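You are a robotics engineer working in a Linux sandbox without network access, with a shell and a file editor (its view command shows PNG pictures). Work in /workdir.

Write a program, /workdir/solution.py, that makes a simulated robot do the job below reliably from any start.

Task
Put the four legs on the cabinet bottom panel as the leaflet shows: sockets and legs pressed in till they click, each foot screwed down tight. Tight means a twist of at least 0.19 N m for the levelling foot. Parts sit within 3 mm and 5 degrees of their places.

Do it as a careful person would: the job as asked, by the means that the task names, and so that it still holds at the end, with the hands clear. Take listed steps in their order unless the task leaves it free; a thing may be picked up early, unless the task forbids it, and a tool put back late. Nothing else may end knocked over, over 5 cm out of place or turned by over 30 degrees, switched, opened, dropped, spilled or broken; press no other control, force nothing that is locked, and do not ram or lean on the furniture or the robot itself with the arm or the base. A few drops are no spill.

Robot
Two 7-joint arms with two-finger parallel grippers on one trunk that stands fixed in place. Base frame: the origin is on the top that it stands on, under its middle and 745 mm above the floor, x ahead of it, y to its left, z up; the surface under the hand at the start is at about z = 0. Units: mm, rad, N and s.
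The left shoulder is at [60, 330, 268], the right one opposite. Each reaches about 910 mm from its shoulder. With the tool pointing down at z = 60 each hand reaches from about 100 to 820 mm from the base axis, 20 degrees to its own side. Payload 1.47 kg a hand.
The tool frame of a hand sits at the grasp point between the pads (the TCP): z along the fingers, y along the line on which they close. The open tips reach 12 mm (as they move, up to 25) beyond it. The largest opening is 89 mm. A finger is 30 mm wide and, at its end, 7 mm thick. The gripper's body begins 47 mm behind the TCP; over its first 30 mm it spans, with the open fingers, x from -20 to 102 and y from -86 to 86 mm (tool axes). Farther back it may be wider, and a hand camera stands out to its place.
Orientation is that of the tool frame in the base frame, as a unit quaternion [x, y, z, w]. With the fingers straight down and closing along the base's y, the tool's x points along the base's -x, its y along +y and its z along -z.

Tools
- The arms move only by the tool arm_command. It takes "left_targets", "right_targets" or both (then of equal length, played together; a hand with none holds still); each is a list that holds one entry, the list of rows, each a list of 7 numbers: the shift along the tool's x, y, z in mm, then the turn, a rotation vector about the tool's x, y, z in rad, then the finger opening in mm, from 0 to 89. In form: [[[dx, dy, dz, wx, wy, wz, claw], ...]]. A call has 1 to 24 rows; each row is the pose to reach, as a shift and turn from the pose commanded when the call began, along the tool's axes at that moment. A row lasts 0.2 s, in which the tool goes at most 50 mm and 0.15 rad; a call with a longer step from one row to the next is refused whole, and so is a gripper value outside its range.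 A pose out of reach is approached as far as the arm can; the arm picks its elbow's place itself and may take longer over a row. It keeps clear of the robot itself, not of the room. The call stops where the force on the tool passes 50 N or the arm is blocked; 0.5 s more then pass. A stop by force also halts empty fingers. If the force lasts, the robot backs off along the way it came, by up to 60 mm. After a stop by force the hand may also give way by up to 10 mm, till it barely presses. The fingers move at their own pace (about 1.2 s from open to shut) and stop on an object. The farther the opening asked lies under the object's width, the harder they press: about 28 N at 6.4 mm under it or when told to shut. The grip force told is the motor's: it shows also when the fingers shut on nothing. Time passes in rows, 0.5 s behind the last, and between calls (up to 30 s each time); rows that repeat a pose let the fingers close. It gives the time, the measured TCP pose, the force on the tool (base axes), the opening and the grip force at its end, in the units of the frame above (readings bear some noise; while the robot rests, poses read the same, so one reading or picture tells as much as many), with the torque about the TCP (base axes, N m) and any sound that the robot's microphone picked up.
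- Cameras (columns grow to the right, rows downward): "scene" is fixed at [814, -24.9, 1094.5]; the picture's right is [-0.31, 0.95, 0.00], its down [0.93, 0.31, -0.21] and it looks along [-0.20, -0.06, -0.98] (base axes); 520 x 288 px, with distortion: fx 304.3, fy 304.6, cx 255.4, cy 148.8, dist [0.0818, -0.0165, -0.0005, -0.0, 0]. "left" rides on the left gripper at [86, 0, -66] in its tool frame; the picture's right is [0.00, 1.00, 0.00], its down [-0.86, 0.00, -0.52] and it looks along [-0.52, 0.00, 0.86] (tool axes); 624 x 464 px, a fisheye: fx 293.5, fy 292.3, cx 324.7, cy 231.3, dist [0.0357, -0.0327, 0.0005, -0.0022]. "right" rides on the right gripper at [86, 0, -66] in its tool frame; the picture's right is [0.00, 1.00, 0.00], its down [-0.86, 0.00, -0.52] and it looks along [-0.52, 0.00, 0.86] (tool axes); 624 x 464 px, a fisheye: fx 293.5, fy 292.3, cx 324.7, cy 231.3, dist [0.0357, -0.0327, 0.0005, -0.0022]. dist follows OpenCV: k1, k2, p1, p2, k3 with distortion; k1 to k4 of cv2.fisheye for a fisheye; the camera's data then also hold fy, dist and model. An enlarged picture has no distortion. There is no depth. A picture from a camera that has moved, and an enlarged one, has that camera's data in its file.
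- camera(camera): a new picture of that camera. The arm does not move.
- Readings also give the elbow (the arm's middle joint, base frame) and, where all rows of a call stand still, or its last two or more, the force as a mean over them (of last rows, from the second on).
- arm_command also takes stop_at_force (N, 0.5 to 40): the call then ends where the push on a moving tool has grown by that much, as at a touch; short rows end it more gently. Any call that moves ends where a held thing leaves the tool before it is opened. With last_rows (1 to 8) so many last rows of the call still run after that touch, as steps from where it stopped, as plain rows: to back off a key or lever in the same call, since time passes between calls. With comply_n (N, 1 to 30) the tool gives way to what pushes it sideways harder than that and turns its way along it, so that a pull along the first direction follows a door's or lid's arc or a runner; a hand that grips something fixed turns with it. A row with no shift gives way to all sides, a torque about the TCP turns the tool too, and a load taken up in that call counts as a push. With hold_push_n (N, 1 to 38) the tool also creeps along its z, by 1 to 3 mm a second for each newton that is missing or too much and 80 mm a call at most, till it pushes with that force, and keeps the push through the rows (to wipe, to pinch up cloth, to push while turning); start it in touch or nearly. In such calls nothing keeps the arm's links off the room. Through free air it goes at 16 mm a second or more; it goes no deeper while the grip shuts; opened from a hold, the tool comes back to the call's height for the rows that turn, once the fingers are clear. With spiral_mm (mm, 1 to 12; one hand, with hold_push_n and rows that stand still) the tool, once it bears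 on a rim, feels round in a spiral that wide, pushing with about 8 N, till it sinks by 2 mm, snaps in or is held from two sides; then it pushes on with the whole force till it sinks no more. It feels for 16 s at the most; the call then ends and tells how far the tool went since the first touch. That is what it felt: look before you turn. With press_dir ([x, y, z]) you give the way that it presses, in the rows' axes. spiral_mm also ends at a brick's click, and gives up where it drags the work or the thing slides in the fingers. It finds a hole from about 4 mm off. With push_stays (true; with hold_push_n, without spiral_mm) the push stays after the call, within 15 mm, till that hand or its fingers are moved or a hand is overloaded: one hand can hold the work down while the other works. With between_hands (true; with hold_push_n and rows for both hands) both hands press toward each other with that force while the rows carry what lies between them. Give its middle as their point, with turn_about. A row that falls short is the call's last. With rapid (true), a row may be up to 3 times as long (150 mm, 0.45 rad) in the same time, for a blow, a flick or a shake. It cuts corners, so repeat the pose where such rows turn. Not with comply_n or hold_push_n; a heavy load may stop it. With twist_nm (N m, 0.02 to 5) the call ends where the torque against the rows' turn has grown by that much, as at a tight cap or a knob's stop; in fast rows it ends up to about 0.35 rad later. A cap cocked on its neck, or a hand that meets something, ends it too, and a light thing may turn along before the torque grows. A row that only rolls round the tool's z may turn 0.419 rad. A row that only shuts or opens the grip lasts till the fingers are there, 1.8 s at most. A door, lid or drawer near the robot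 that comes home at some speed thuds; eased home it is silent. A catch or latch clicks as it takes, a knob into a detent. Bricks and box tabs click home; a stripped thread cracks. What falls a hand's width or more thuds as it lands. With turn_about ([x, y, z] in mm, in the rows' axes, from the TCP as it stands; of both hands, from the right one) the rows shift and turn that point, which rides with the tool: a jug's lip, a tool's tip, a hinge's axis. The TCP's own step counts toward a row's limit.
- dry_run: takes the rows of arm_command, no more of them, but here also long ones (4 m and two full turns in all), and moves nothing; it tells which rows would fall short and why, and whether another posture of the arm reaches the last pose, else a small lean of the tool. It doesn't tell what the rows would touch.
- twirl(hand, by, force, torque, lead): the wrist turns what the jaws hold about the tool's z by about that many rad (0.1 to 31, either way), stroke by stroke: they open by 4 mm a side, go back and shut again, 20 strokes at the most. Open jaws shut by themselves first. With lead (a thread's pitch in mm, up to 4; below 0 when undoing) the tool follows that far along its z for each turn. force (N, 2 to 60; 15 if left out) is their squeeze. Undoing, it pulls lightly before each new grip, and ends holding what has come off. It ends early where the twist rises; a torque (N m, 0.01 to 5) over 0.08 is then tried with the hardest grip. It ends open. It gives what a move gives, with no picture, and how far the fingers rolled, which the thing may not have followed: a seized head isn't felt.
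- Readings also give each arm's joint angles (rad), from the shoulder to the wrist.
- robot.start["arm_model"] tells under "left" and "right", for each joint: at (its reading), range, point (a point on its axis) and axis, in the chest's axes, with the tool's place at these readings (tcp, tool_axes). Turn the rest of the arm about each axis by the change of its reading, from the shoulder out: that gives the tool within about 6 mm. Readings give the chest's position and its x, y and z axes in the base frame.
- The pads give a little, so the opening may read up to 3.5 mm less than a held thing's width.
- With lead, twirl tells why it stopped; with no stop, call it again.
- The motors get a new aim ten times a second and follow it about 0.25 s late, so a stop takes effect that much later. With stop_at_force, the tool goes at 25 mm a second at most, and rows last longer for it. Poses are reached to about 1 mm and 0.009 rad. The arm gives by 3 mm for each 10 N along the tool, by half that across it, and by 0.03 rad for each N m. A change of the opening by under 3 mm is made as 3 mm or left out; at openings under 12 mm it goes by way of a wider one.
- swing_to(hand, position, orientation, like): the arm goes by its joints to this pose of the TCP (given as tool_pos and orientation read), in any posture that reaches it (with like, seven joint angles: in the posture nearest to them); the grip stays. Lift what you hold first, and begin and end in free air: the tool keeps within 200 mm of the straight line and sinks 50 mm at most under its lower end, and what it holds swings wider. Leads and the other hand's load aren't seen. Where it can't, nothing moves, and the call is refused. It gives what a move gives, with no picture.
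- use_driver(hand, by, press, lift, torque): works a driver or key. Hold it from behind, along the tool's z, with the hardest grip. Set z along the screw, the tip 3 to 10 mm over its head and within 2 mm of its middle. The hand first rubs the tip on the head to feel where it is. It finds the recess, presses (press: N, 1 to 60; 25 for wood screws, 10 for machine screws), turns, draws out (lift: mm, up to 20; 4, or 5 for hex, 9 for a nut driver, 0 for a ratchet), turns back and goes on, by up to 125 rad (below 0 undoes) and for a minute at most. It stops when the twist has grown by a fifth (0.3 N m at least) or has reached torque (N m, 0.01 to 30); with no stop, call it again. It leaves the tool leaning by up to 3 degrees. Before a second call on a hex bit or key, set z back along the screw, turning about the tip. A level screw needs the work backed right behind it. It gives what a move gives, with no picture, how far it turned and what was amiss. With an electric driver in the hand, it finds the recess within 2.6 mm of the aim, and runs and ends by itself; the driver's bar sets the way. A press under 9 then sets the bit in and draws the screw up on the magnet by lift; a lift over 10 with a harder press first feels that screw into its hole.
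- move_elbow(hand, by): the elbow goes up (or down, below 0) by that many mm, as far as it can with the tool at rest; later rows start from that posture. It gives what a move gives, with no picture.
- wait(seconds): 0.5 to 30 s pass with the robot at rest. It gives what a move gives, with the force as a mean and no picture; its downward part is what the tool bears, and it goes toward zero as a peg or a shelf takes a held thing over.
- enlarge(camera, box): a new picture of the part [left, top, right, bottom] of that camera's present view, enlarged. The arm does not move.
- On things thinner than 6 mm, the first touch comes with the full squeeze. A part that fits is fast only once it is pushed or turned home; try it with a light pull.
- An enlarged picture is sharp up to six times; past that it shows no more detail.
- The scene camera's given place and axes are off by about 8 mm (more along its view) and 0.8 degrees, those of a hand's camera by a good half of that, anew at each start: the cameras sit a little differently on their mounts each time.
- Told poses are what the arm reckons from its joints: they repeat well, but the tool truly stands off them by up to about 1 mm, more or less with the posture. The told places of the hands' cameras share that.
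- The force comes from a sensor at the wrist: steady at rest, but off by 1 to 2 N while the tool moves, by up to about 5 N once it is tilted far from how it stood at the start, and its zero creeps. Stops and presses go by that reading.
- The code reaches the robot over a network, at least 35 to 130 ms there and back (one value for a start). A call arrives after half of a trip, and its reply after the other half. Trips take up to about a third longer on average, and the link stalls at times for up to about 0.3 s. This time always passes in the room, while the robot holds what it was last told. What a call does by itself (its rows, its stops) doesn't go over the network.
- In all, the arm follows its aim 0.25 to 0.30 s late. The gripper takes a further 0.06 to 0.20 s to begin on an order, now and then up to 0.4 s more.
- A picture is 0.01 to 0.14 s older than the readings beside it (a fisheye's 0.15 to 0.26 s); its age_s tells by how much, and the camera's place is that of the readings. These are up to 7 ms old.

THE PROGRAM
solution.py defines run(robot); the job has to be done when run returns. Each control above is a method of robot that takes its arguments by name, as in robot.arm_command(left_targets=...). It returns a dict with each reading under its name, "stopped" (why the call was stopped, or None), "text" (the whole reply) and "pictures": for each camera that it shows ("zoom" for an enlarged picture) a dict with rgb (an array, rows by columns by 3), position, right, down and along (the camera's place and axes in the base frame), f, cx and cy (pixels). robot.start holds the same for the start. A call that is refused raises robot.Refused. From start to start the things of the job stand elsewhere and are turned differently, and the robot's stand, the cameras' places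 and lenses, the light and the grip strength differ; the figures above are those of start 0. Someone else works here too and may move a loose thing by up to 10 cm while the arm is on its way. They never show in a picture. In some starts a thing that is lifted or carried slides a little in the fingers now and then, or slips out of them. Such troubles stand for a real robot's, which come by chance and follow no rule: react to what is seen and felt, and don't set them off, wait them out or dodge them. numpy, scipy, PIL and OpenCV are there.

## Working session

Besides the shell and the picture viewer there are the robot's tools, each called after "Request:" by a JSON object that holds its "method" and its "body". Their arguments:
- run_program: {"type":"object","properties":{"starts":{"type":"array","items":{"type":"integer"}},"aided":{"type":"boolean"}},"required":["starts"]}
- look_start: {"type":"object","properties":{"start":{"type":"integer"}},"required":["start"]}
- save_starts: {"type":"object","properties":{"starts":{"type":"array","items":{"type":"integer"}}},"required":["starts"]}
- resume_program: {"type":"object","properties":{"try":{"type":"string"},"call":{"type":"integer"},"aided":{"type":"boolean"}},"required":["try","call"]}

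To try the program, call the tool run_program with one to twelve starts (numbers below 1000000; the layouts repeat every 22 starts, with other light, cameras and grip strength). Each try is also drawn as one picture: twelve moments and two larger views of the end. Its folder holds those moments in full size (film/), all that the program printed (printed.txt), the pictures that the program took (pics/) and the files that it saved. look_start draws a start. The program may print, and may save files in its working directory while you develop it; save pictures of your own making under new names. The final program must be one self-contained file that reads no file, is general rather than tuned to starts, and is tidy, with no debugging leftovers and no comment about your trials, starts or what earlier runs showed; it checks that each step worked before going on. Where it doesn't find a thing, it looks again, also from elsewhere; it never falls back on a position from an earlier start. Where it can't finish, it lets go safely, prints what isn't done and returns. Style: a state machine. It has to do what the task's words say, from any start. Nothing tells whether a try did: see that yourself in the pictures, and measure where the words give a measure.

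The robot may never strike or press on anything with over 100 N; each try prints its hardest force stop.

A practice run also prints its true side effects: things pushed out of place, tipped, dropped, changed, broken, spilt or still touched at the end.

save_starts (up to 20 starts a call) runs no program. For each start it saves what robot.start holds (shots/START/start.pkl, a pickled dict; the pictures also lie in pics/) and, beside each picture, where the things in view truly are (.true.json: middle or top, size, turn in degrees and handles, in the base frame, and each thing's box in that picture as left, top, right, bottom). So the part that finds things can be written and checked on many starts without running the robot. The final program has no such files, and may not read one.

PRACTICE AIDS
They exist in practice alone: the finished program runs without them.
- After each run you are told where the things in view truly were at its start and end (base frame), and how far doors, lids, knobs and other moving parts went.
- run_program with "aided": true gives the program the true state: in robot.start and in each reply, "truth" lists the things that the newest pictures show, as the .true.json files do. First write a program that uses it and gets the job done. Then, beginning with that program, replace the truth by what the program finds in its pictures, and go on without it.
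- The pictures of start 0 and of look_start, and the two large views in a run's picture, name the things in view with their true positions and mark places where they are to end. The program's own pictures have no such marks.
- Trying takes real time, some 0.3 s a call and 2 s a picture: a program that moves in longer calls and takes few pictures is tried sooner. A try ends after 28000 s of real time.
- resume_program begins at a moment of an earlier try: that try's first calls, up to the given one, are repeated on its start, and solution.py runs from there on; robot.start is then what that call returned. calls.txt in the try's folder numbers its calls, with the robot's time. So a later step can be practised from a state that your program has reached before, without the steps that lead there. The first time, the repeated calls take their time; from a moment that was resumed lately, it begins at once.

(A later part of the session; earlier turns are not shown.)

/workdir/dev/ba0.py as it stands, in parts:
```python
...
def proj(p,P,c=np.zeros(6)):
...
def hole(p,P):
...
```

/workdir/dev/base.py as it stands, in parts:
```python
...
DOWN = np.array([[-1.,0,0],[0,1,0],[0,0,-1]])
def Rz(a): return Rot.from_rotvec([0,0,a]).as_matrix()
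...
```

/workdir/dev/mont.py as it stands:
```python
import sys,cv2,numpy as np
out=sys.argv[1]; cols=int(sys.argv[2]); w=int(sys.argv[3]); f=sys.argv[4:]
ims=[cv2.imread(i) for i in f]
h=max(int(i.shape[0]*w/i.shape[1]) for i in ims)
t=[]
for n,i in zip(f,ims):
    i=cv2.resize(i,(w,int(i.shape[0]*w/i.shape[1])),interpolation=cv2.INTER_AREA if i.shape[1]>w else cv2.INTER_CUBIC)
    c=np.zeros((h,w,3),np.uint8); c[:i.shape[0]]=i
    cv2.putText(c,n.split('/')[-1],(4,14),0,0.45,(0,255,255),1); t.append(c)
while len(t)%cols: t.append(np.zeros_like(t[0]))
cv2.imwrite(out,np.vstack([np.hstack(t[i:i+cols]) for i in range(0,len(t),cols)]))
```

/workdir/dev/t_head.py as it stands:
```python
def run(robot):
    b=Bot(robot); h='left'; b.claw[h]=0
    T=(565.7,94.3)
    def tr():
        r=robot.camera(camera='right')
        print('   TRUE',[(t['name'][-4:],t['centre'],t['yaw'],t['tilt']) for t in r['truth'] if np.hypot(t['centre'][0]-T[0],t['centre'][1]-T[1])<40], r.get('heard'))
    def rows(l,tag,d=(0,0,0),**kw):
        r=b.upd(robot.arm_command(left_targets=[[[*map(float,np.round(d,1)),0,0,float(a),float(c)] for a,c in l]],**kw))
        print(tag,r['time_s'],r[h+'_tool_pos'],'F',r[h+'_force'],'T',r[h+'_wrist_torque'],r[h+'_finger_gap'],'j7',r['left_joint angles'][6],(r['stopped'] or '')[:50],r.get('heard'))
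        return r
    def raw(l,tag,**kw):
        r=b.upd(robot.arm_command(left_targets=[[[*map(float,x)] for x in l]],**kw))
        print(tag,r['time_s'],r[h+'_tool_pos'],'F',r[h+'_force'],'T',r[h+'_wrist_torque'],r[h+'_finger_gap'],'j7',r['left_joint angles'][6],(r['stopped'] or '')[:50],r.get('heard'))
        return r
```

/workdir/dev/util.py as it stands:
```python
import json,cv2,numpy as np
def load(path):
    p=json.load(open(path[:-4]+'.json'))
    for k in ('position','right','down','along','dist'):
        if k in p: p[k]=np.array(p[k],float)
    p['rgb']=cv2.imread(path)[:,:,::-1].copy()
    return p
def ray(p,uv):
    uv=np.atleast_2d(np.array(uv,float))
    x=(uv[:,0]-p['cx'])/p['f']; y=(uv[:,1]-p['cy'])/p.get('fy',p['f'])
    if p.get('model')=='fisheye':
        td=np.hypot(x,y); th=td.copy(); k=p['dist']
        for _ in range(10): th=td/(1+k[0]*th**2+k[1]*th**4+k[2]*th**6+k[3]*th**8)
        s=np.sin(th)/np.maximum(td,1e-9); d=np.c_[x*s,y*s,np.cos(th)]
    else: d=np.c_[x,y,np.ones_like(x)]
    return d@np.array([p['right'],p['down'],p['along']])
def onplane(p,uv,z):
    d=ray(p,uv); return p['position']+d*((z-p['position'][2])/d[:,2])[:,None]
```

View /tmp/m.png

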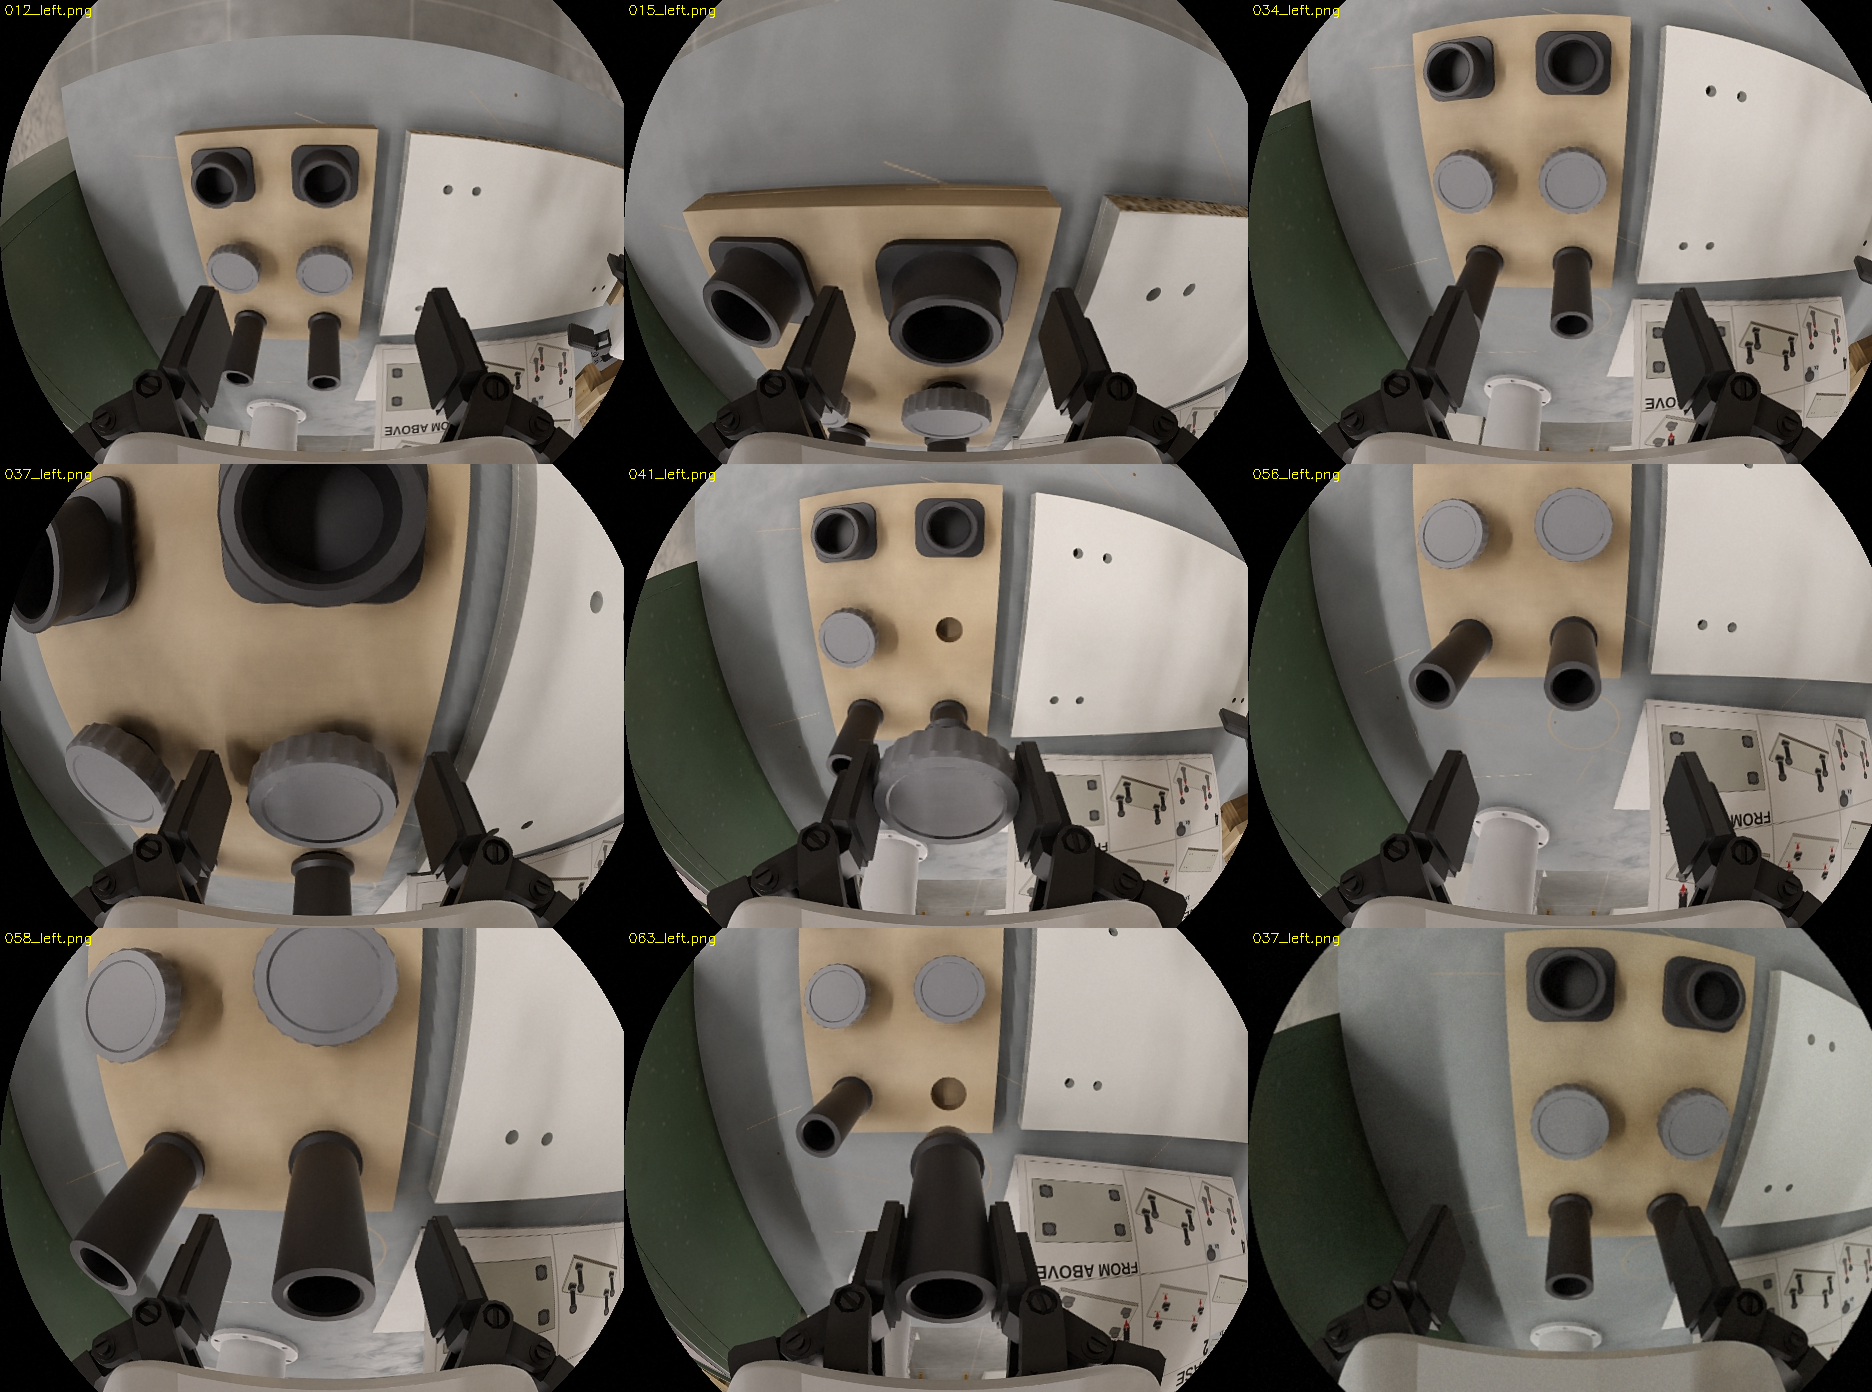

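```bash
cd /workdir; P=runs/005_start2/pics; Q=runs/008_start0/pics; python3 dev/mont.py /tmp/m.png 4 470 $P/023_zoom.png $P/026_zoom.png $P/047_zoom.png $P/069_zoom.png $Q/039_zoom.png $Q/043_zoom.png $Q/048_zoom.png $P/020_left.png; cat $P/020_left.json; echo; python3 dev/ba0.py 2>&1 | grep cam
```

```text
{"position": [667.3, 228.5, 285.8], "right": [-0.0021, -1.0, -0.0003], "down": [-0.8558, 0.0017, 0.5174], "along": [-0.5174, 0.0013, -0.8558], "f": 293.5, "cx": 324.7, "cy": 231.3, "fy": 292.3, "dist": [0.0357, -0.0327, 0.0005, -0.0022], "model": "fisheye", "age_s": 0.225}
008_start0 left 51 r 4.72 cam [  3.46  12.12 -18.25] [-0.28 -0.13 -0.22] panel [ 4.85260e+02 -7.51840e+01  1.00000e-03  3.50070e+01  7.99230e+01
008_start0 right 53 r 4.81 cam [  5.12  31.   -61.36] [-0.01 -0.23  0.21] panel [ 4.85466e+02 -7.49970e+01 -1.00000e-03  8.08820e+01  8.00540e+01
008_start1 left 53 r 5.14 cam [  2.75 -15.43  31.52] [-0.04 -0.01  0.3 ] panel [ 485.104 -175.61     0.     -10.277   80.046  170.228   16.014] rms 0.205
008_start5 left 55 r 4.58 cam [ 0.88 -4.26 10.46] [-0.01  0.06  0.19] panel [ 4.83675e+02 -7.59630e+01 -2.00000e-03  7.23100e+00  7.98930e+01
008_start5 right 55 r 4.95 cam [ -1.82 -10.83  19.84] [-0.15  0.13 -0.23] panel [ 4.84660e+02 -7.55870e+01 -1.00000e-03 -7.41400e+00  7.98340e+01
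```

View /tmp/m.png

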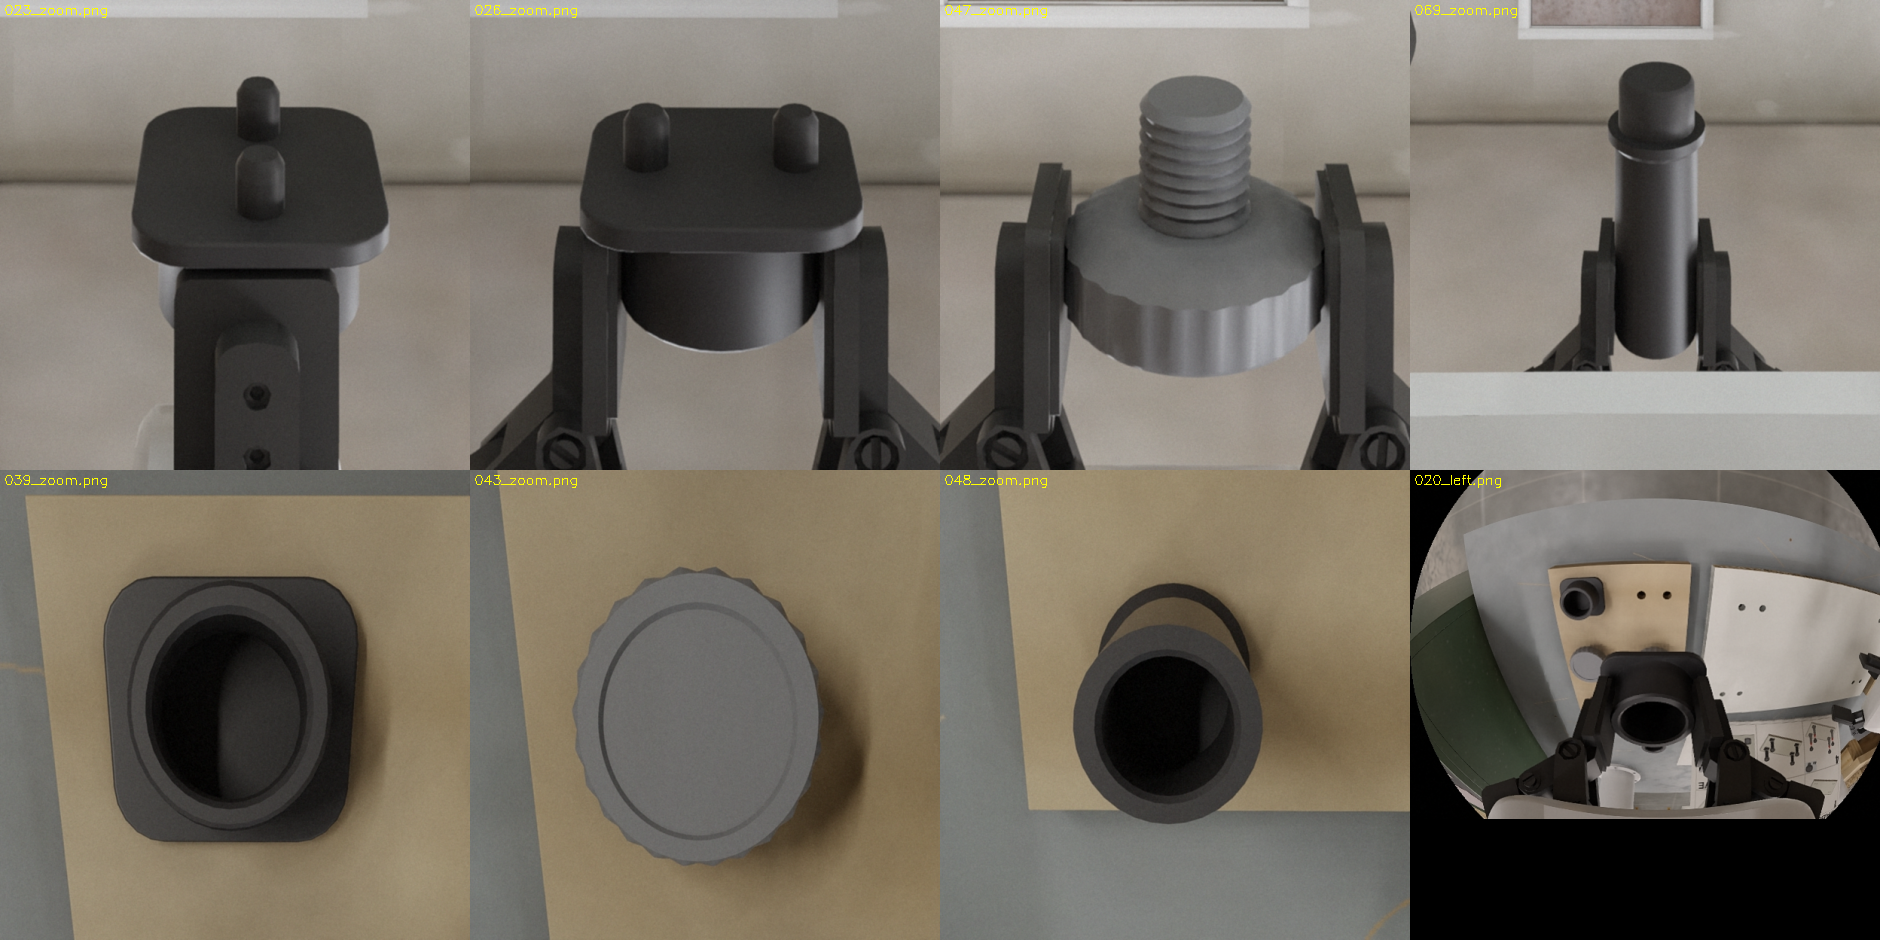

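```bash
cd /workdir; cat runs/009_start2/printed.txt | cut -c1-330; sed -n '/^def run/,$p' runs/009_start2/solution.py
```

```text
view 12.3 [500.3, -39.9, 119.6] F [0.5, -0.8, 0.2] T [0.07, 0.05, 0.1] gap 88.7 0.1 None []
down 22.7 [580.1, 229.0, 53.1] F [-0.3, -0.1, 0.3] T [0.01, -0.06, -0.01] gap 76.2 0.0 None []
grip 25.0 [579.6, 229.1, 52.6] F [0.0, -0.5, 0.1] T [0.06, 0.0, -0.01] gap 42.8 26.9 None []
lift 26.2 [579.7, 229.3, 92.9] F [0.1, -0.3, 0.0] T [0.04, 0.01, -0.01] gap 42.8 26.9 None []
over 31.3 [565.2, 94.3, 62.6] F [-0.6, 0.0, -0.3] T [-0.01, -0.1, 0.0] gap 42.8 27.1 None []
   TRUE [([566.0, 95.0, 41.0], 90.0, 0, [21.0, 60.0])]
touch 34.1 [565.1, 94.6, 57.0] F [-0.2, -0.3, -0.2] T [-0.02, -0.08, -0.01] gap 42.8 26.8 stopped in row 10 (left hand): the force on the tool changed by as much as was asked; the commanded pose now lies on the row's line, as far along as the tool got ["stopped in row 10 (left hand): the force on the tool changed by as much as w
   TRUE [([566.0, 95.0, 35.0], 90.0, 1, [15.0, 55.0])]
spiral 38.3 [564.7, 94.2, 47.3] F [-0.8, -0.1, -0.2] T [0.2, -0.08, 0.04] gap 42.8 27.3 stopped in row 4 (left hand): it sank and bears again, or is held from two sides; the commanded pose is now the measured one ['the left tool went since the first touch: [-0.4, -0.2, -9.0]', 'heard: snap', 'stopped in row 4 (left hand): it san
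   TRUE [([565.0, 95.0, 27.0], 90.0, 0, [7.0, 46.0])]
push 41.3 [566.5, 93.6, 47.0] F [-19.4, 7.8, 36.8] T [0.33, 0.28, 0.0] gap 42.8 26.9 None []
   TRUE [([567.0, 94.0, 26.0], 90.0, 0, [7.0, 46.0])]
open 43.8 [566.1, 93.9, 47.0] F [-0.2, -0.5, 0.3] T [0.08, -0.04, -0.01] gap 76.2 0.0 None []
   TRUE [([566.0, 94.0, 27.0], 90.0, 0, [7.0, 46.0])]
down 49.6 [389.5, 230.8, 81.6] F [-0.1, 0.2, 0.0] T [-0.03, -0.01, -0.02] gap 76.2 0.0 None []
grip 51.8 [389.5, 230.4, 81.8] F [0.2, 0.1, 0.4] T [-0.07, 0.04, 0.0] gap 34.7 26.7 None []
lift 53.1 [390.0, 230.6, 122.2] F [-0.1, 0.0, -0.2] T [0.0, -0.03, -0.02] gap 34.7 26.5 None []
over 59.1 [564.1, 95.6, 125.0] F [-0.1, -0.2, -0.6] T [0.03, -0.01, -0.01] gap 34.7 27.1 None []
   TRUE [([565.0, 95.0, 102.0], 90.0, 1, [49.0, 154.0])]
touch 62.7 [564.5, 95.1, 103.9] F [0.6, -0.9, 0.7] T [0.03, -0.1, -0.01] gap 34.7 26.3 stopped in row 14 (left hand): the force on the tool changed by as much as was asked; the commanded pose now lies on the row's line, as far along as the tool got ["stopped in row 14 (left hand): the force on the tool changed by as much as was 
   TRUE [([566.0, 95.0, 80.0], 90.0, 1, [27.0, 133.0])]
push 65.7 [565.3, 94.2, 101.9] F [-8.3, 2.9, 20.4] T [0.21, 0.24, -0.01] gap 34.7 26.4 None ['heard: snap']
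   TRUE [([566.0, 94.0, 79.0], 90.0, 0, [26.0, 131.0])]
push 68.7 [568.5, 94.1, 92.8] F [-8.1, 3.6, 31.4] T [0.3, 0.18, -0.01] gap 34.7 26.7 None []
   TRUE [([566.0, 94.0, 79.0], 90.0, 0, [26.0, 131.0])]
def run(robot):
    b=Bot(robot); h='left'
    r=b.go('right',[450,-300,300],Rz(-1.5)@DOWN)
    r=b.go('right',[470,-250,300],Rz(-3.14)@DOWN)
    r=b.go('right',[470,-250,300],Rz(-4.4)@DOWN)
    Rv=Rz(-0.5)@Rx(0.85)@Rz(-4.71)@DOWN
    r=b.go('right',[500,-40,120],Rv); brief(r,'right','view')
    b.go(h,[450,250,300],Rz(1.5)@DOWN)
    RL=Rz(np.pi)@DOWN
    b.go(h,[450,250,300],RL)
    T=(565,95)
    p=robot.camera(camera='right')['pictures']['right']
    def tr(name,z=25):
        r=zoom(robot,'right',p,[*T,z],50)
        print('   TRUE',[(t['centre'],t['yaw'],t['tilt'],t['foot_top_z']) for t in r['truth'] if t['name']==name and np.hypot(t['centre'][0]-T[0],t['centre'][1]-T[1])<40])
    def pick(xy,z):
        b.go(h,[*xy,220],RL,claw=76)
        r=b.go(h,[*xy,z],RL,step=25); brief(r,h,'down')
        r=b.go(h,[*xy,z],RL,claw=0); brief(r,h,'grip')
        r=b.go(h,[*xy,z+40],RL,step=15); brief(r,h,'lift')
        b.go(h,[*xy,220],RL)
        b.go(h,[*T,220],RL)
    def release():
        r=b.go(h,b.meas(h)[0],RL); brief(r,h,'relax')
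        r=b.go(h,b.pose(h)[0],RL,claw=76); brief(r,h,'open')
        b.go(h,[*T,230],RL)
    pick((580,229),53)
    r=b.go(h,[*T,63],RL,step=25); brief(r,h,'over'); tr('leg socket')
    r=b.go(h,[*T,50],RL,step=1,stop_at_force=4); brief(r,h,'touch'); tr('leg socket')
    r=b.go(h,b.pose(h)[0],RL,hold=3,hold_push_n=30,spiral_mm=3); brief(r,h,'spiral'); tr('leg socket')
    r=b.go(h,b.pose(h)[0],RL,hold=10,hold_push_n=36); brief(r,h,'push'); tr('leg socket')
    r=b.go(h,b.pose(h)[0],RL,claw=76); brief(r,h,'open');  tr('leg socket')
    b.go(h,[*T,230],RL)
    pick((390,229),100)
    r=b.go(h,[*T,144],RL,step=25); brief(r,h,'over'); tr('cabinet leg',45)
    r=b.go(h,[*T,110],RL,step=2,stop_at_force=4); brief(r,h,'touch'); tr('cabinet leg',45)
    r=b.go(h,b.pose(h)[0],RL,hold=10,hold_push_n=20); brief(r,h,'push'); tr('cabinet leg',45)
    r=b.go(h,b.pose(h)[0],RL,hold=10,hold_push_n=36); brief(r,h,'push'); tr('cabinet leg',45)
```

```bash
cd /workdir; cat > dev/geo.py <<'EOF'
import sys; sys.path.insert(0,'dev')
from ba0 import *
def calib(files,pc):
    obs=[]; S=np.array([[sx,sy,sp] for sx in(-1,1) for sy in (-1,1) for sp in (-1,1)])
    for f in files:
        p=load(f); p['g']=ndi.spline_filter(p['rgb'].mean(2))
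        for i,s in enumerate(S):
            r=hole(p,np.array([pc[0]+80*s[0],pc[1]+170*s[1]+16*s[2],18.]))
            if r and r[2]<.3: obs.append((p,i,proj(p,r[0])))
    def res(x):
        c,s=np.cos(x[8]),np.sin(x[8]); out=[]
        for p,i,uv in obs:
            a,b=S[i][0]*80,S[i][1]*170+S[i][2]*16
            out.append(proj(p,np.array([x[6]+c*a-s*b,x[7]+s*a+c*b,18]),x[:6])-uv)
        return np.ravel(out)
    f=least_squares(res,[0]*6+[*pc,0],x_scale=[1,1,1,.005,.005,.005,1,1,.005],loss='soft_l1',f_scale=.3)
    print(len(obs),f.x.round(3),np.std(f.fun))
    return f.x
if __name__=='__main__':
    import pickle
    out={}
    for run,pc in (('008_start0',(485,-75)),('008_start1',(485,-175)),('008_start5',(485,-75))):
        for h in ('left','right'):
            if run[-1]=='1' and h=='right': continue
            out[run,h]=calib(sorted(glob.glob(f'runs/{run}/pics/*{h}.png'))[1:15],pc)
    out['005_start2','left']=calib(sorted(glob.glob(f'runs/005_start2/pics/*left.png')),(485,-75))
    pickle.dump(out,open('dev/cal.pkl','wb'))
EOF
python3 dev/geo.py; python3 - <<'EOF'
import json
for s in (0,5):
    t=json.load(open(f'/workdir/shots/{s}/pics/000_left.true.json'))
    t=t if isinstance(t,list) else t.get('things',t)
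    for x in t: print(s,{k:v for k,v in x.items() if k in('name','centre','yaw','size')})
EOF
```

```text
51 [ 3.40600e+00  3.31900e+00 -3.92700e+00 -5.00000e-03 -2.00000e-03
 -4.00000e-03  4.85259e+02 -7.54170e+01  1.00000e-03] 0.16392196234390383
53 [ 5.44400e+00 -1.41400e+00 -7.47000e+00  0.00000e+00 -5.00000e-03
  3.00000e-03  4.85466e+02 -7.48290e+01 -1.00000e-03] 0.34292560158805624
53 [ 2.88700e+00 -8.05000e-01  7.44400e+00 -1.00000e-03 -1.00000e-03
  5.00000e-03  4.85012e+02 -1.75342e+02  0.00000e+00] 0.21817992390273436
55 [ 9.15000e-01  1.23800e+00  1.00600e+00 -1.00000e-03  1.00000e-03
  3.00000e-03  4.83641e+02 -7.61150e+01 -2.00000e-03] 0.18817365892016139
55 [-1.65700e+00  2.29300e+00 -2.32000e+00 -3.00000e-03  1.00000e-03
 -4.00000e-03  4.84717e+02 -7.51940e+01 -1.00000e-03] 0.24138688517130366
23 [-3.51000e-01 -1.70100e+00  6.71000e-01 -4.00000e-03  2.00000e-03
 -4.00000e-03  4.84535e+02 -7.44450e+01 -0.00000e+00] 0.25646918903444343
0 {'name': 'leg socket', 'centre': [590.0, -476.0, 31.0], 'size': [58.0, 52.0, 39.0], 'yaw': 93.0}
0 {'name': 'cabinet leg', 'centre': [400.0, -486.0, 59.0], 'size': [41.0, 41.0, 105.0], 'yaw': 93.0}
0 {'name': 'levelling foot', 'centre': [495.0, -481.0, 27.0], 'size': [56.0, 56.0, 42.0], 'yaw': 93.0}
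0 {'name': 'leg socket', 'centre': [585.0, -384.0, 31.0], 'size': [58.0, 52.0, 39.0], 'yaw': 93.0}
0 {'name': 'cabinet leg', 'centre': [395.0, -394.0, 59.0], 'size': [41.0, 41.0, 105.0], 'yaw': 93.0}
0 {'name': 'levelling foot', 'centre': [490.0, -389.0, 27.0], 'size': [56.0, 56.0, 42.0], 'yaw': 93.0}
0 {'name': 'leg socket', 'centre': [580.0, 229.0, 31.0], 'size': [58.0, 52.0, 39.0], 'yaw': 90.0}
0 {'name': 'cabinet leg', 'centre': [390.0, 229.0, 59.0], 'size': [41.0, 41.0, 105.0], 'yaw': 90.0}
0 {'name': 'levelling foot', 'centre': [485.0, 229.0, 27.0], 'size': [56.0, 56.0, 42.0], 'yaw': 90.0}
0 {'name': 'leg socket', 'centre': [580.0, 321.0, 31.0], 'size': [58.0, 52.0, 39.0], 'yaw': 90.0}
0 {'name': 'cabinet leg', 'centre': [390.0, 321.0, 59.0], 'size': [41.0, 41.0, 105.0], 'yaw': 90.0}
0 {'name': 'levelling foot', 'centre': [485.0, 321.0, 27.0], 'size': [56.0, 56.0, 42.0], 'yaw': 90.0}
0 {'name': 'leg holder', 'centre': [485.0, 275.0, 11.0], 'size': [180.0, 270.0, 22.0], 'yaw': 90.0}
0 {'name': 'cabinet bottom panel', 'centre': [485.0, -75.0, 9.0], 'size': [460.0, 264.0, 18.0], 'yaw': 90.0}
0 {'name': 'cabinet base leaflet', 'centre': [182.0, -45.0, 133.0], 'size': [420.0, 193.0, 265.0], 'yaw': 93.0}
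0 {'name': 'leg holder', 'centre': [492.0, -435.0, 11.0], 'size': [180.0, 270.0, 22.0], 'yaw': 93.0}
5 {'name': 'leg socket', 'centre': [580.0, -471.0, 31.0], 'size': [58.0, 52.0, 39.0], 'yaw': 90.0}
5 {'name': 'cabinet leg', 'centre': [390.0, -471.0, 59.0], 'size': [41.0, 41.0, 105.0], 'yaw': 90.0}
5 {'name': 'levelling foot', 'centre': [485.0, -471.0, 27.0], 'size': [56.0, 56.0, 42.0], 'yaw': 90.0}
5 {'name': 'leg socket', 'centre': [580.0, -379.0, 31.0], 'size': [58.0, 52.0, 39.0], 'yaw': 90.0}
5 {'name': 'cabinet leg', 'centre': [390.0, -379.0, 59.0], 'size': [41.0, 41.0, 105.0], 'yaw': 90.0}
5 {'name': 'levelling foot', 'centre': [485.0, -379.0, 27.0], 'size': [56.0, 56.0, 42.0], 'yaw': 90.0}
5 {'name': 'leg socket', 'centre': [556.0, 238.0, 31.0], 'size': [58.0, 52.0, 39.0], 'yaw': 87.0}
5 {'name': 'cabinet leg', 'centre': [366.0, 248.0, 59.0], 'size': [41.0, 41.0, 105.0], 'yaw': 87.0}
5 {'name': 'levelling foot', 'centre': [461.0, 243.0, 27.0], 'size': [56.0, 56.0, 42.0], 'yaw': 87.0}
5 {'name': 'leg socket', 'centre': [560.0, 330.0, 31.0], 'size': [58.0, 52.0, 39.0], 'yaw': 87.0}
5 {'name': 'cabinet leg', 'centre': [371.0, 340.0, 59.0], 'size': [41.0, 41.0, 105.0], 'yaw': 87.0}
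5 {'name': 'levelling foot', 'centre': [465.0, 335.0, 27.0], 'size': [56.0, 56.0, 42.0], 'yaw': 87.0}
5 {'name': 'leg holder', 'centre': [463.0, 289.0, 11.0], 'size': [180.0, 270.0, 22.0], 'yaw': 87.0}
5 {'name': 'cabinet bottom panel', 'centre': [485.0, -75.0, 9.0], 'size': [460.0, 264.0, 18.0], 'yaw': 90.0}
5 {'name': 'cabinet base leaflet', 'centre': [189.0, -37.0, 133.0], 'size': [420.0, 193.0, 265.0], 'yaw': 91.0}
5 {'name': 'leg holder', 'centre': [485.0, -425.0, 11.0], 'size': [180.0, 270.0, 22.0], 'yaw': 90.0}
```

```bash
cd /workdir; cat > /tmp/g2.py <<'EOF'
import sys; sys.path.insert(0,'dev')
from ba0 import *
import pickle
cal=pickle.load(open('dev/cal.pkl','rb'))
def ortho(f,c,P,w,s=.12):
    p=load(f); a=np.arange(-w,w,s); X,Y=np.meshgrid(a,a,indexing='ij')
    if 'zoom' in f:
        base=load(f[:-12]+'%03d_left.png'%(int(f[-12:-9])-1 if f[-12:-9]!='048' else 46))
        A=np.array([base['right'],base['down'],base['along']]); Z=np.array([p['right'],p['down'],p['along']])
        M=Z@A.T; c=np.r_[M@c[:3],M@c[3:6]]
    uv=proj(p,P+np.stack([X,Y,0*X],-1),c[:6]).astype(np.float32)
    im=cv2.remap(p['rgb'],uv[...,0],uv[...,1],cv2.INTER_CUBIC)
    im=(255*(im/im.max())**.7).astype(np.uint8)
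    for k in range(-w//10*10+10,w,10):
        i=int((k+w)/s); im[i,::6]=(255,0,0); im[::6,i]=(255,0,0)
    return im
c=cal['008_start0','left']; Q='runs/008_start0/pics/'
ims=[ortho(Q+'039_zoom.png',c,np.array([580.3,320.6,50]),36),ortho(Q+'043_zoom.png',c,np.array([485.3,320.6,48.5]),36),ortho(Q+'048_zoom.png',c,np.array([390.3,320.6,111]),36),
ortho(Q+'039_zoom.png',c,np.array([580.3,320.6,27]),36)]
c=cal['005_start2','left']; Q='runs/005_start2/pics/'
ims+=[ortho(Q+'037_left.png',c,np.array([484.5,229.5,48.5]),36),ortho(Q+'058_left.png',c,np.array([389.5,229.5,111]),36)]
cv2.imwrite('/tmp/m.png',np.vstack([np.hstack(ims[:3]),np.hstack(ims[3:])])[:,:,::-1])
EOF
python3 /tmp/g2.py
```

```text
(no output)
```

View /tmp/m.png

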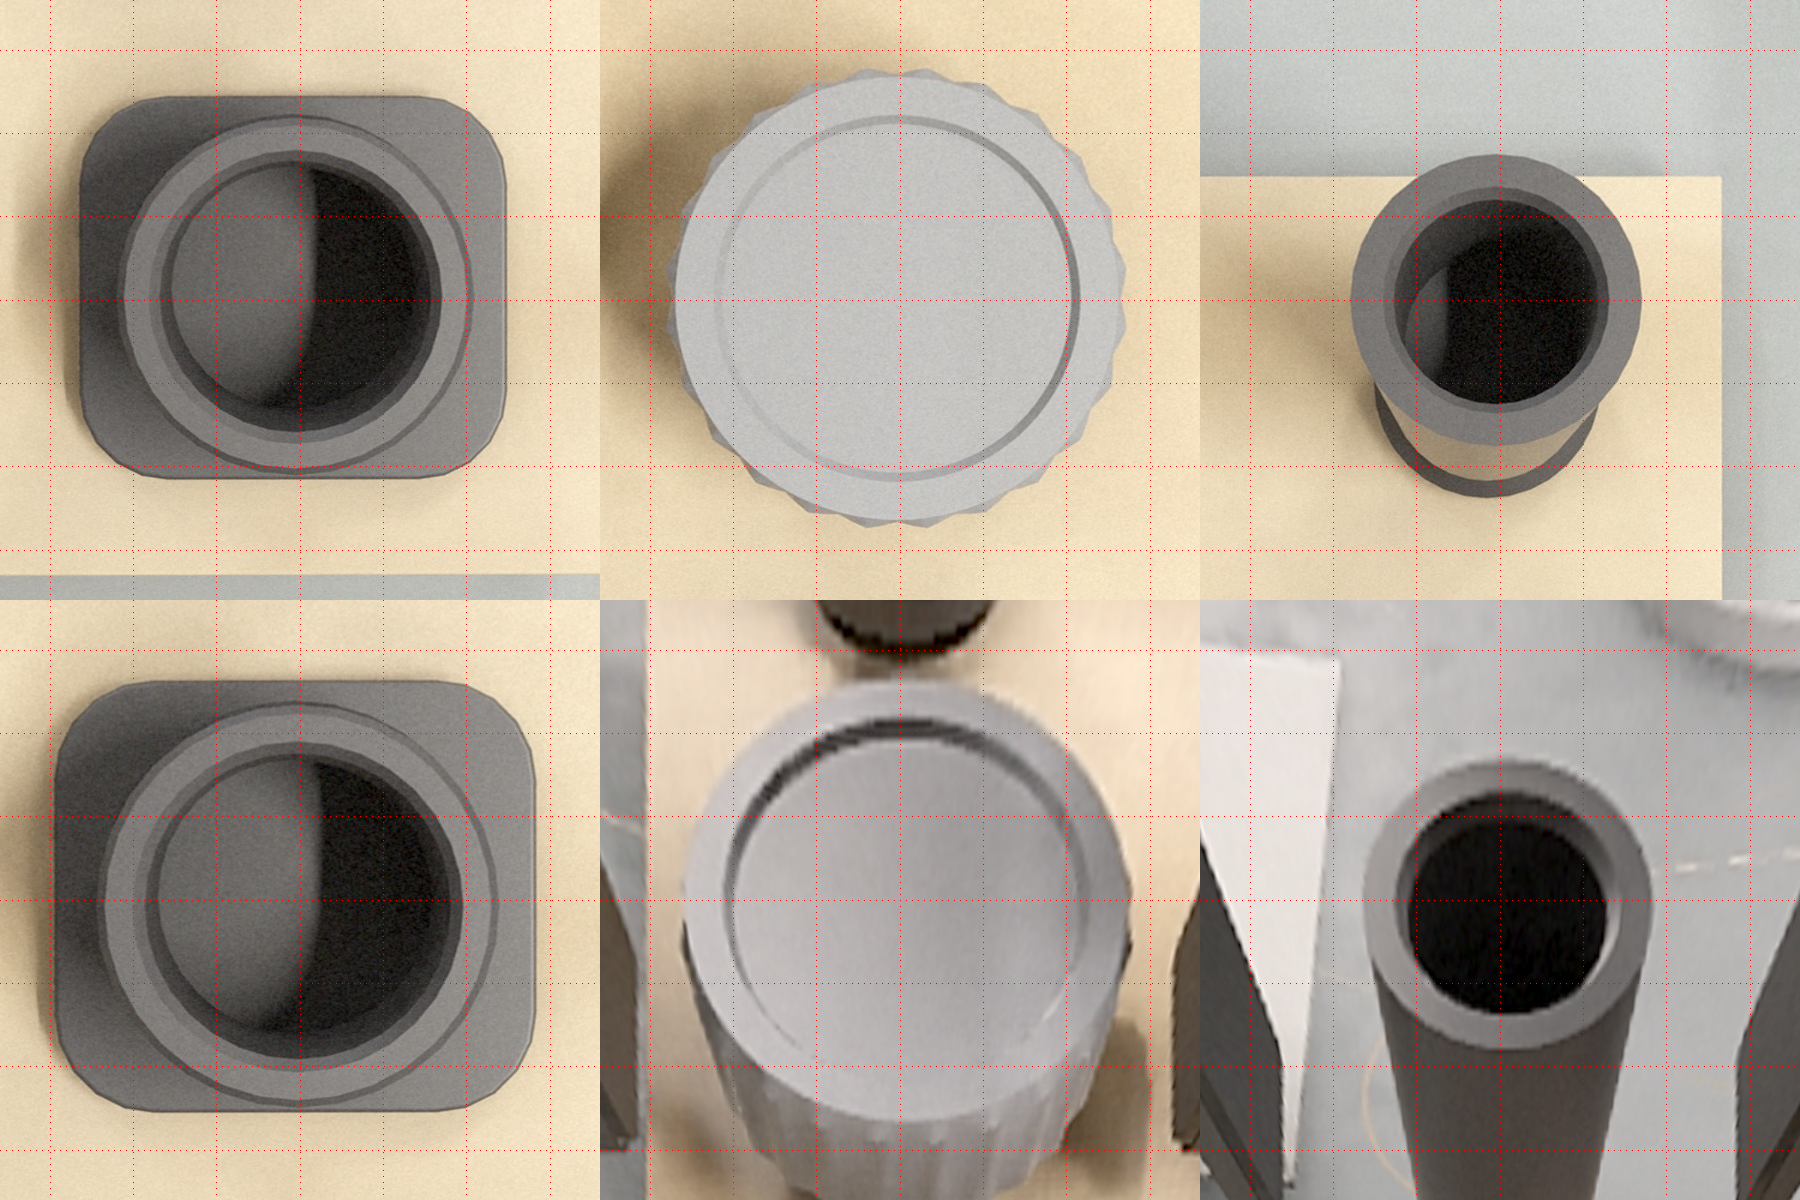

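```bash
cd /workdir; cat dev/base.py dev/t_head.py > solution.py; cat >> solution.py <<'EOF'
    print(robot.start['left_tool_pos'])
    p0=np.array(robot.start['left_tool_pos'])
    R=Rz(np.pi)@DOWN
    def sh(d,tag,n=1,c=0,**kw):
        v=R.T@np.array(d,float)
        return raw([[*np.round(v*i/n,1),0,0,0,c] for i in range(1,n+1)]+[[*np.round(v,1),0,0,0,c]]*(0 if kw else 2),tag,**kw)
    for off in ((0,1),(0,-1),(1,0),(-1,0),(0,2),(-2,0)):
        print('OFF',off)
        sh((*off,-5),'over')
        for k in range(3): sh((0,0,-2),'in',2)
        sh((0,0,-6),'in',6)
        tr()
        sh((0,0,17),'out',5)
        sh((-off[0],-off[1],0),'back')
    sh((0,1,-8),'over'); tr()
    sh((0,0,0),'open',c=66); tr()
EOF
```

```text
(no output)
```

Request:
{"method": "resume_program", "body": {"try": "010_start2", "call": 48, "aided": true}}

```text
start 2: the program ran to its end; ended at 157 s after 52 calls; force stops 0; side effects: none; picture: runs/031_start2/film.png
truly, at the start (base frame, mm): leg socket middle [580.0, -471.0, 31.0], turned 90.0 degrees; cabinet leg middle [390.0, -471.0, 59.0], turned 90.0 degrees; levelling foot middle [485.0, -471.0, 27.0], turned 90.0 degrees; leg socket middle [580.0, -379.0, 31.0], turned 90.0 degrees; cabinet leg middle [390.0, -379.0, 59.0], turned 90.0 degrees; levelling foot middle [485.0, -379.0, 27.0], turned 90.0 degrees; leg socket middle [580.0, 229.0, 31.0], turned 90.0 degrees; cabinet leg middle [390.0, 229.0, 59.0], turned 90.0 degrees; levelling foot middle [485.0, 229.0, 27.0], turned 90.0 degrees; leg socket middle [580.0, 321.0, 31.0], turned 90.0 degrees; cabinet leg middle [390.0, 321.0, 59.0], turned 90.0 degrees; levelling foot middle [485.0, 321.0, 27.0], turned 90.0 degrees; cabinet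 bottom panel middle [485.0, -75.0, 9.0], turned 90.0 degrees; leg holder middle [485.0, 275.0, 11.0], turned 90.0 degrees; cabinet base leaflet middle [201.0, -48.0, 133.0], turned 85.0 degrees; leg holder middle [485.0, -425.0, 11.0], turned 90.0 degrees
truly, at the end (base frame, mm): leg socket middle [580.0, -471.0, 31.0], turned 90.0 degrees; cabinet leg middle [390.0, -471.0, 59.0], turned 90.0 degrees; levelling foot middle [485.0, -471.0, 27.0], turned 90.0 degrees; leg socket middle [580.0, -379.0, 31.0], turned 90.0 degrees; cabinet leg middle [390.0, -379.0, 59.0], turned 90.0 degrees; levelling foot middle [485.0, -379.0, 27.0], turned 90.0 degrees; leg socket middle [566.0, 94.0, 27.0], turned 90.0 degrees; cabinet leg middle [566.0, 95.0, 80.0], turned 91.0 degrees; levelling foot middle [566.0, 95.0, 139.0], turned 91.0 degrees; leg socket middle [580.0, 321.0, 31.0], turned 90.0 degrees; cabinet leg middle [390.0, 321.0, 59.0], turned 90.0 degrees; levelling foot middle [485.0, 321.0, 27.0], turned 90.0 degrees; cabinet bottom panel middle [486.0, -75.0, 9.0], turned 90.0 degrees; leg holder middle [485.0, 275.0, 11.0], turned 90.0 degrees; cabinet base leaflet middle [201.0, -48.0, 133.0], turned 85.0 degrees; leg holder middle [485.0, -425.0, 11.0], turned 90.0 degrees
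5.8 j7 0.475  None
in 126.7 [565.5, 94.1, 162.9] F [0.1, -0.1, 0.0] T [0.02, -0.02, -0.01] 55.8 j7 0.475  None
   TRUE [('cket', [566.0, 94.0, 27.0], 90.0, 0), (' leg', [566.0, 94.0, 79.0], 90.0, 0), ('foot', [566.0, 94.0, 141.0], 90.0, 0)] None
out 129.2 [565.3, 94.4, 180.0] F [-0.4, 0.1, -0.7] T [-0.03, -0.05, -0.01] 55.8 j7 0.473  None
back 130.5 [566.6, 94.4, 179.8] F [-0.1, -0.2, -0.3] T [0.03, -0.01, -0.01] 55.8 j7 0.471  None
OFF (0, 2)
over 131.7 [566.4, 96.6, 175.5] F [-0.2, -0.3, -0.3] T [0.03, -0.03, -0.01] 55.8 j7 0.469  None
in 133.2 [566.3, 96.2, 173.0] F [-0.3, -0.8, -0.4] T [0.08, -0.04, -0.01] 55.8 j7 0.469  None
in 134.7 [566.6, 95.5, 171.9] F [-0.3, -2.5, 2.1] T [0.03, 0.0, -0.01] 55.8 j7 0.468  None
in 136.2 [566.5, 95.2, 171.5] F [-1.0, -3.0, 4.8] T [0.01, 0.05, -0.01] 55.8 j7 0.468  None
in 138.5 [565.8, 95.2, 163.2] F [1.2, -3.2, 0.8] T [-0.13, -0.04, 0.0] 55.8 j7 0.469  None
   TRUE [('cket', [566.0, 94.0, 27.0], 90.0, 0), (' leg', [566.0, 95.0, 79.0], 90.0, 0), ('foot', [566.0, 95.0, 141.0], 90.0, 0)] None
out 140.7 [566.4, 96.5, 180.2] F [-0.7, 0.0, -0.4] T [0.01, -0.11, -0.01] 55.8 j7 0.468  pop
back 142.0 [566.5, 94.5, 179.7] F [-0.4, -0.4, -0.2] T [0.07, -0.05, -0.01] 55.8 j7 0.471  None
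OFF (-2, 0)
over 143.3 [564.6, 94.4, 174.8] F [-0.3, 0.2, -0.3] T [-0.02, -0.04, -0.02] 55.8 j7 0.473  None
in 144.8 [564.8, 94.3, 172.7] F [0.1, -0.1, -0.3] T [0.01, -0.01, -0.01] 55.8 j7 0.475  None
in 146.2 [564.8, 94.3, 170.8] F [-0.6, 0.3, -0.3] T [-0.05, -0.11, -0.01] 55.8 j7 0.475  None
in 147.7 [564.0, 94.4, 168.6] F [-0.1, -0.4, -0.4] T [0.05, -0.04, -0.01] 55.8 j7 0.475  None
in 150.0 [564.4, 94.2, 162.9] F [-0.1, -0.1, -0.6] T [0.0, -0.03, -0.01] 55.8 j7 0.476  None
   TRUE [('cket', [566.0, 94.0, 27.0], 90.0, 0), (' leg', [565.0, 94.0, 80.0], 90.0, 1), ('foot', [564.0, 94.0, 141.0], 90.0, 0)] None
out 152.2 [564.3, 94.1, 179.6] F [-0.2, -0.1, -0.4] T [0.01, -0.03, -0.02] 55.8 j7 0.475  None
back 153.5 [566.4, 94.5, 180.0] F [-0.3, 0.0, -0.7] T [0.01, -0.04, -0.01] 55.8 j7 0.471  None
over 154.8 [566.0, 95.5, 171.6] F [0.0, -0.3, -0.5] T [0.03, 0.0, -0.01] 55.8 j7 0.471  None
   TRUE [('cket', [566.0, 94.0, 27.0], 90.0, 0), (' leg', [566.0, 95.0, 80.0], 90.0, 0), ('foot', [566.0, 96.0, 150.0], 90.0, 0)] None
open 156.6 [566.0, 95.4, 171.7] F [0.2, -0.1, -0.1] T [0.02, 0.03, -0.01] 66.3 j7 0.471  None
   TRUE [('cket', [566.0, 94.0, 27.0], 90.0, 0), (' leg', [566.0, 95.0, 80.0], 91.0, 0), ('foot', [566.0, 95.0, 139.0], 91.0, 0)] None
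```

```bash
cd /workdir; cat runs/031_start2/printed.txt | cut -c1-200 | head -38
```

```text
[566.3, 94.4, 179.8]
OFF (0, 1)
over 85.3 [566.5, 95.6, 174.9] F [-0.2, 0.1, -0.7] T [-0.02, -0.02, -0.01] 55.8 j7 0.469  None
in 86.8 [566.5, 95.4, 173.2] F [-0.2, 0.1, -0.2] T [-0.02, -0.04, -0.01] 55.8 j7 0.471  None
in 88.3 [566.5, 95.1, 171.3] F [-0.6, -0.7, 1.0] T [-0.02, -0.03, -0.01] 55.8 j7 0.471  None
in 89.8 [566.3, 94.9, 169.0] F [-0.7, -0.4, -0.1] T [-0.03, -0.05, 0.0] 55.8 j7 0.471  None
in 92.1 [566.2, 94.9, 162.6] F [0.1, -0.1, -0.3] T [-0.07, 0.0, -0.01] 55.8 j7 0.473  None
   TRUE [('cket', [566.0, 94.0, 27.0], 90.0, 0), (' leg', [566.0, 94.0, 79.0], 90.0, 0), ('foot', [566.0, 95.0, 141.0], 90.0, 0)] None
out 94.3 [566.2, 95.1, 179.9] F [-0.1, 0.0, -0.3] T [0.0, -0.01, -0.01] 55.8 j7 0.471  None
back 95.6 [566.3, 94.0, 179.6] F [-0.5, 0.1, -0.6] T [-0.01, -0.08, -0.01] 55.8 j7 0.473  None
OFF (0, -1)
over 96.8 [566.5, 93.8, 174.6] F [-0.2, 0.1, -0.6] T [-0.02, -0.04, -0.01] 55.8 j7 0.473  None
in 98.3 [566.5, 93.8, 172.5] F [-0.1, 0.3, -0.3] T [-0.04, -0.02, 0.0] 55.8 j7 0.473  None
in 99.8 [566.8, 94.0, 171.0] F [-0.9, 0.8, 1.2] T [-0.03, -0.01, -0.01] 55.8 j7 0.473  None
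in 101.2 [566.6, 93.9, 168.9] F [-0.4, 0.3, -0.2] T [-0.01, -0.03, 0.0] 55.8 j7 0.473  None
in 103.5 [566.2, 93.8, 163.1] F [-0.3, 0.1, -0.3] T [0.03, -0.03, -0.01] 55.8 j7 0.475  None
   TRUE [('cket', [566.0, 94.0, 27.0], 90.0, 0), (' leg', [566.0, 94.0, 79.0], 90.0, 0), ('foot', [566.0, 94.0, 141.0], 90.0, 0)] None
out 105.8 [566.2, 93.7, 180.1] F [-0.1, 0.4, -0.5] T [-0.06, -0.01, -0.01] 55.8 j7 0.473  None
back 107.1 [566.2, 94.8, 179.9] F [-0.3, 0.1, -0.7] T [-0.03, -0.05, -0.01] 55.8 j7 0.471  None
OFF (1, 0)
over 108.3 [567.1, 94.4, 174.6] F [-0.1, -0.1, -0.4] T [0.01, -0.01, -0.01] 55.8 j7 0.471  None
in 109.9 [567.4, 94.7, 172.3] F [-0.3, -0.2, -0.3] T [0.03, -0.03, -0.01] 55.8 j7 0.471  None
in 111.4 [567.3, 94.3, 171.7] F [-1.2, 0.0, 1.8] T [0.01, 0.03, -0.01] 55.8 j7 0.473  None
in 112.9 [567.1, 94.2, 171.4] F [-2.4, 0.5, 3.7] T [0.0, 0.02, -0.01] 55.8 j7 0.473  None
in 115.1 [566.8, 94.3, 162.7] F [-1.0, -0.3, -0.3] T [0.02, 0.0, -0.01] 55.8 j7 0.473  None
   TRUE [('cket', [566.0, 94.0, 27.0], 90.0, 0), (' leg', [566.0, 94.0, 79.0], 90.0, 0), ('foot', [567.0, 95.0, 141.0], 90.0, 0)] None
out 117.4 [567.3, 94.3, 179.8] F [-0.6, 0.3, -0.2] T [-0.05, -0.08, -0.01] 55.8 j7 0.471  None
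back 118.7 [566.2, 94.4, 179.9] F [-0.2, 0.3, -0.4] T [-0.04, -0.02, -0.01] 55.8 j7 0.471  None
OFF (-1, 0)
over 120.0 [565.4, 94.0, 175.1] F [-0.6, -0.3, -0.3] T [0.04, -0.09, 0.0] 55.8 j7 0.473  None
in 121.5 [565.7, 94.4, 172.7] F [-0.6, -0.1, -0.5] T [0.02, -0.09, -0.01] 55.8 j7 0.473  None
in 123.0 [565.9, 94.0, 170.7] F [-0.4, 0.0, 0.1] T [-0.01, -0.05, -0.01] 55.8 j7 0.473  None
in 124.5 [565.4, 94.3, 169.1] F [0.2, 0.3, -0.2] T [-0.03, -0.07, -0.01] 55.8 j7 0.475  None
in 126.7 [565.5, 94.1, 162.9] F [0.1, -0.1, 0.0] T [0.02, -0.02, -0.01] 55.8 j7 0.475  None
   TRUE [('cket', [566.0, 94.0, 27.0], 90.0, 0), (' leg', [566.0, 94.0, 79.0], 90.0, 0), ('foot', [566.0, 94.0, 141.0], 90.0, 0)] None
out 129.2 [565.3, 94.4, 180.0] F [-0.4, 0.1, -0.7] T [-0.03, -0.05, -0.01] 55.8 j7 0.473  None
back 130.5 [566.6, 94.4, 179.8] F [-0.1, -0.2, -0.3] T [0.03, -0.01, -0.01] 55.8 j7 0.471  None
OFF (0, 2)
```

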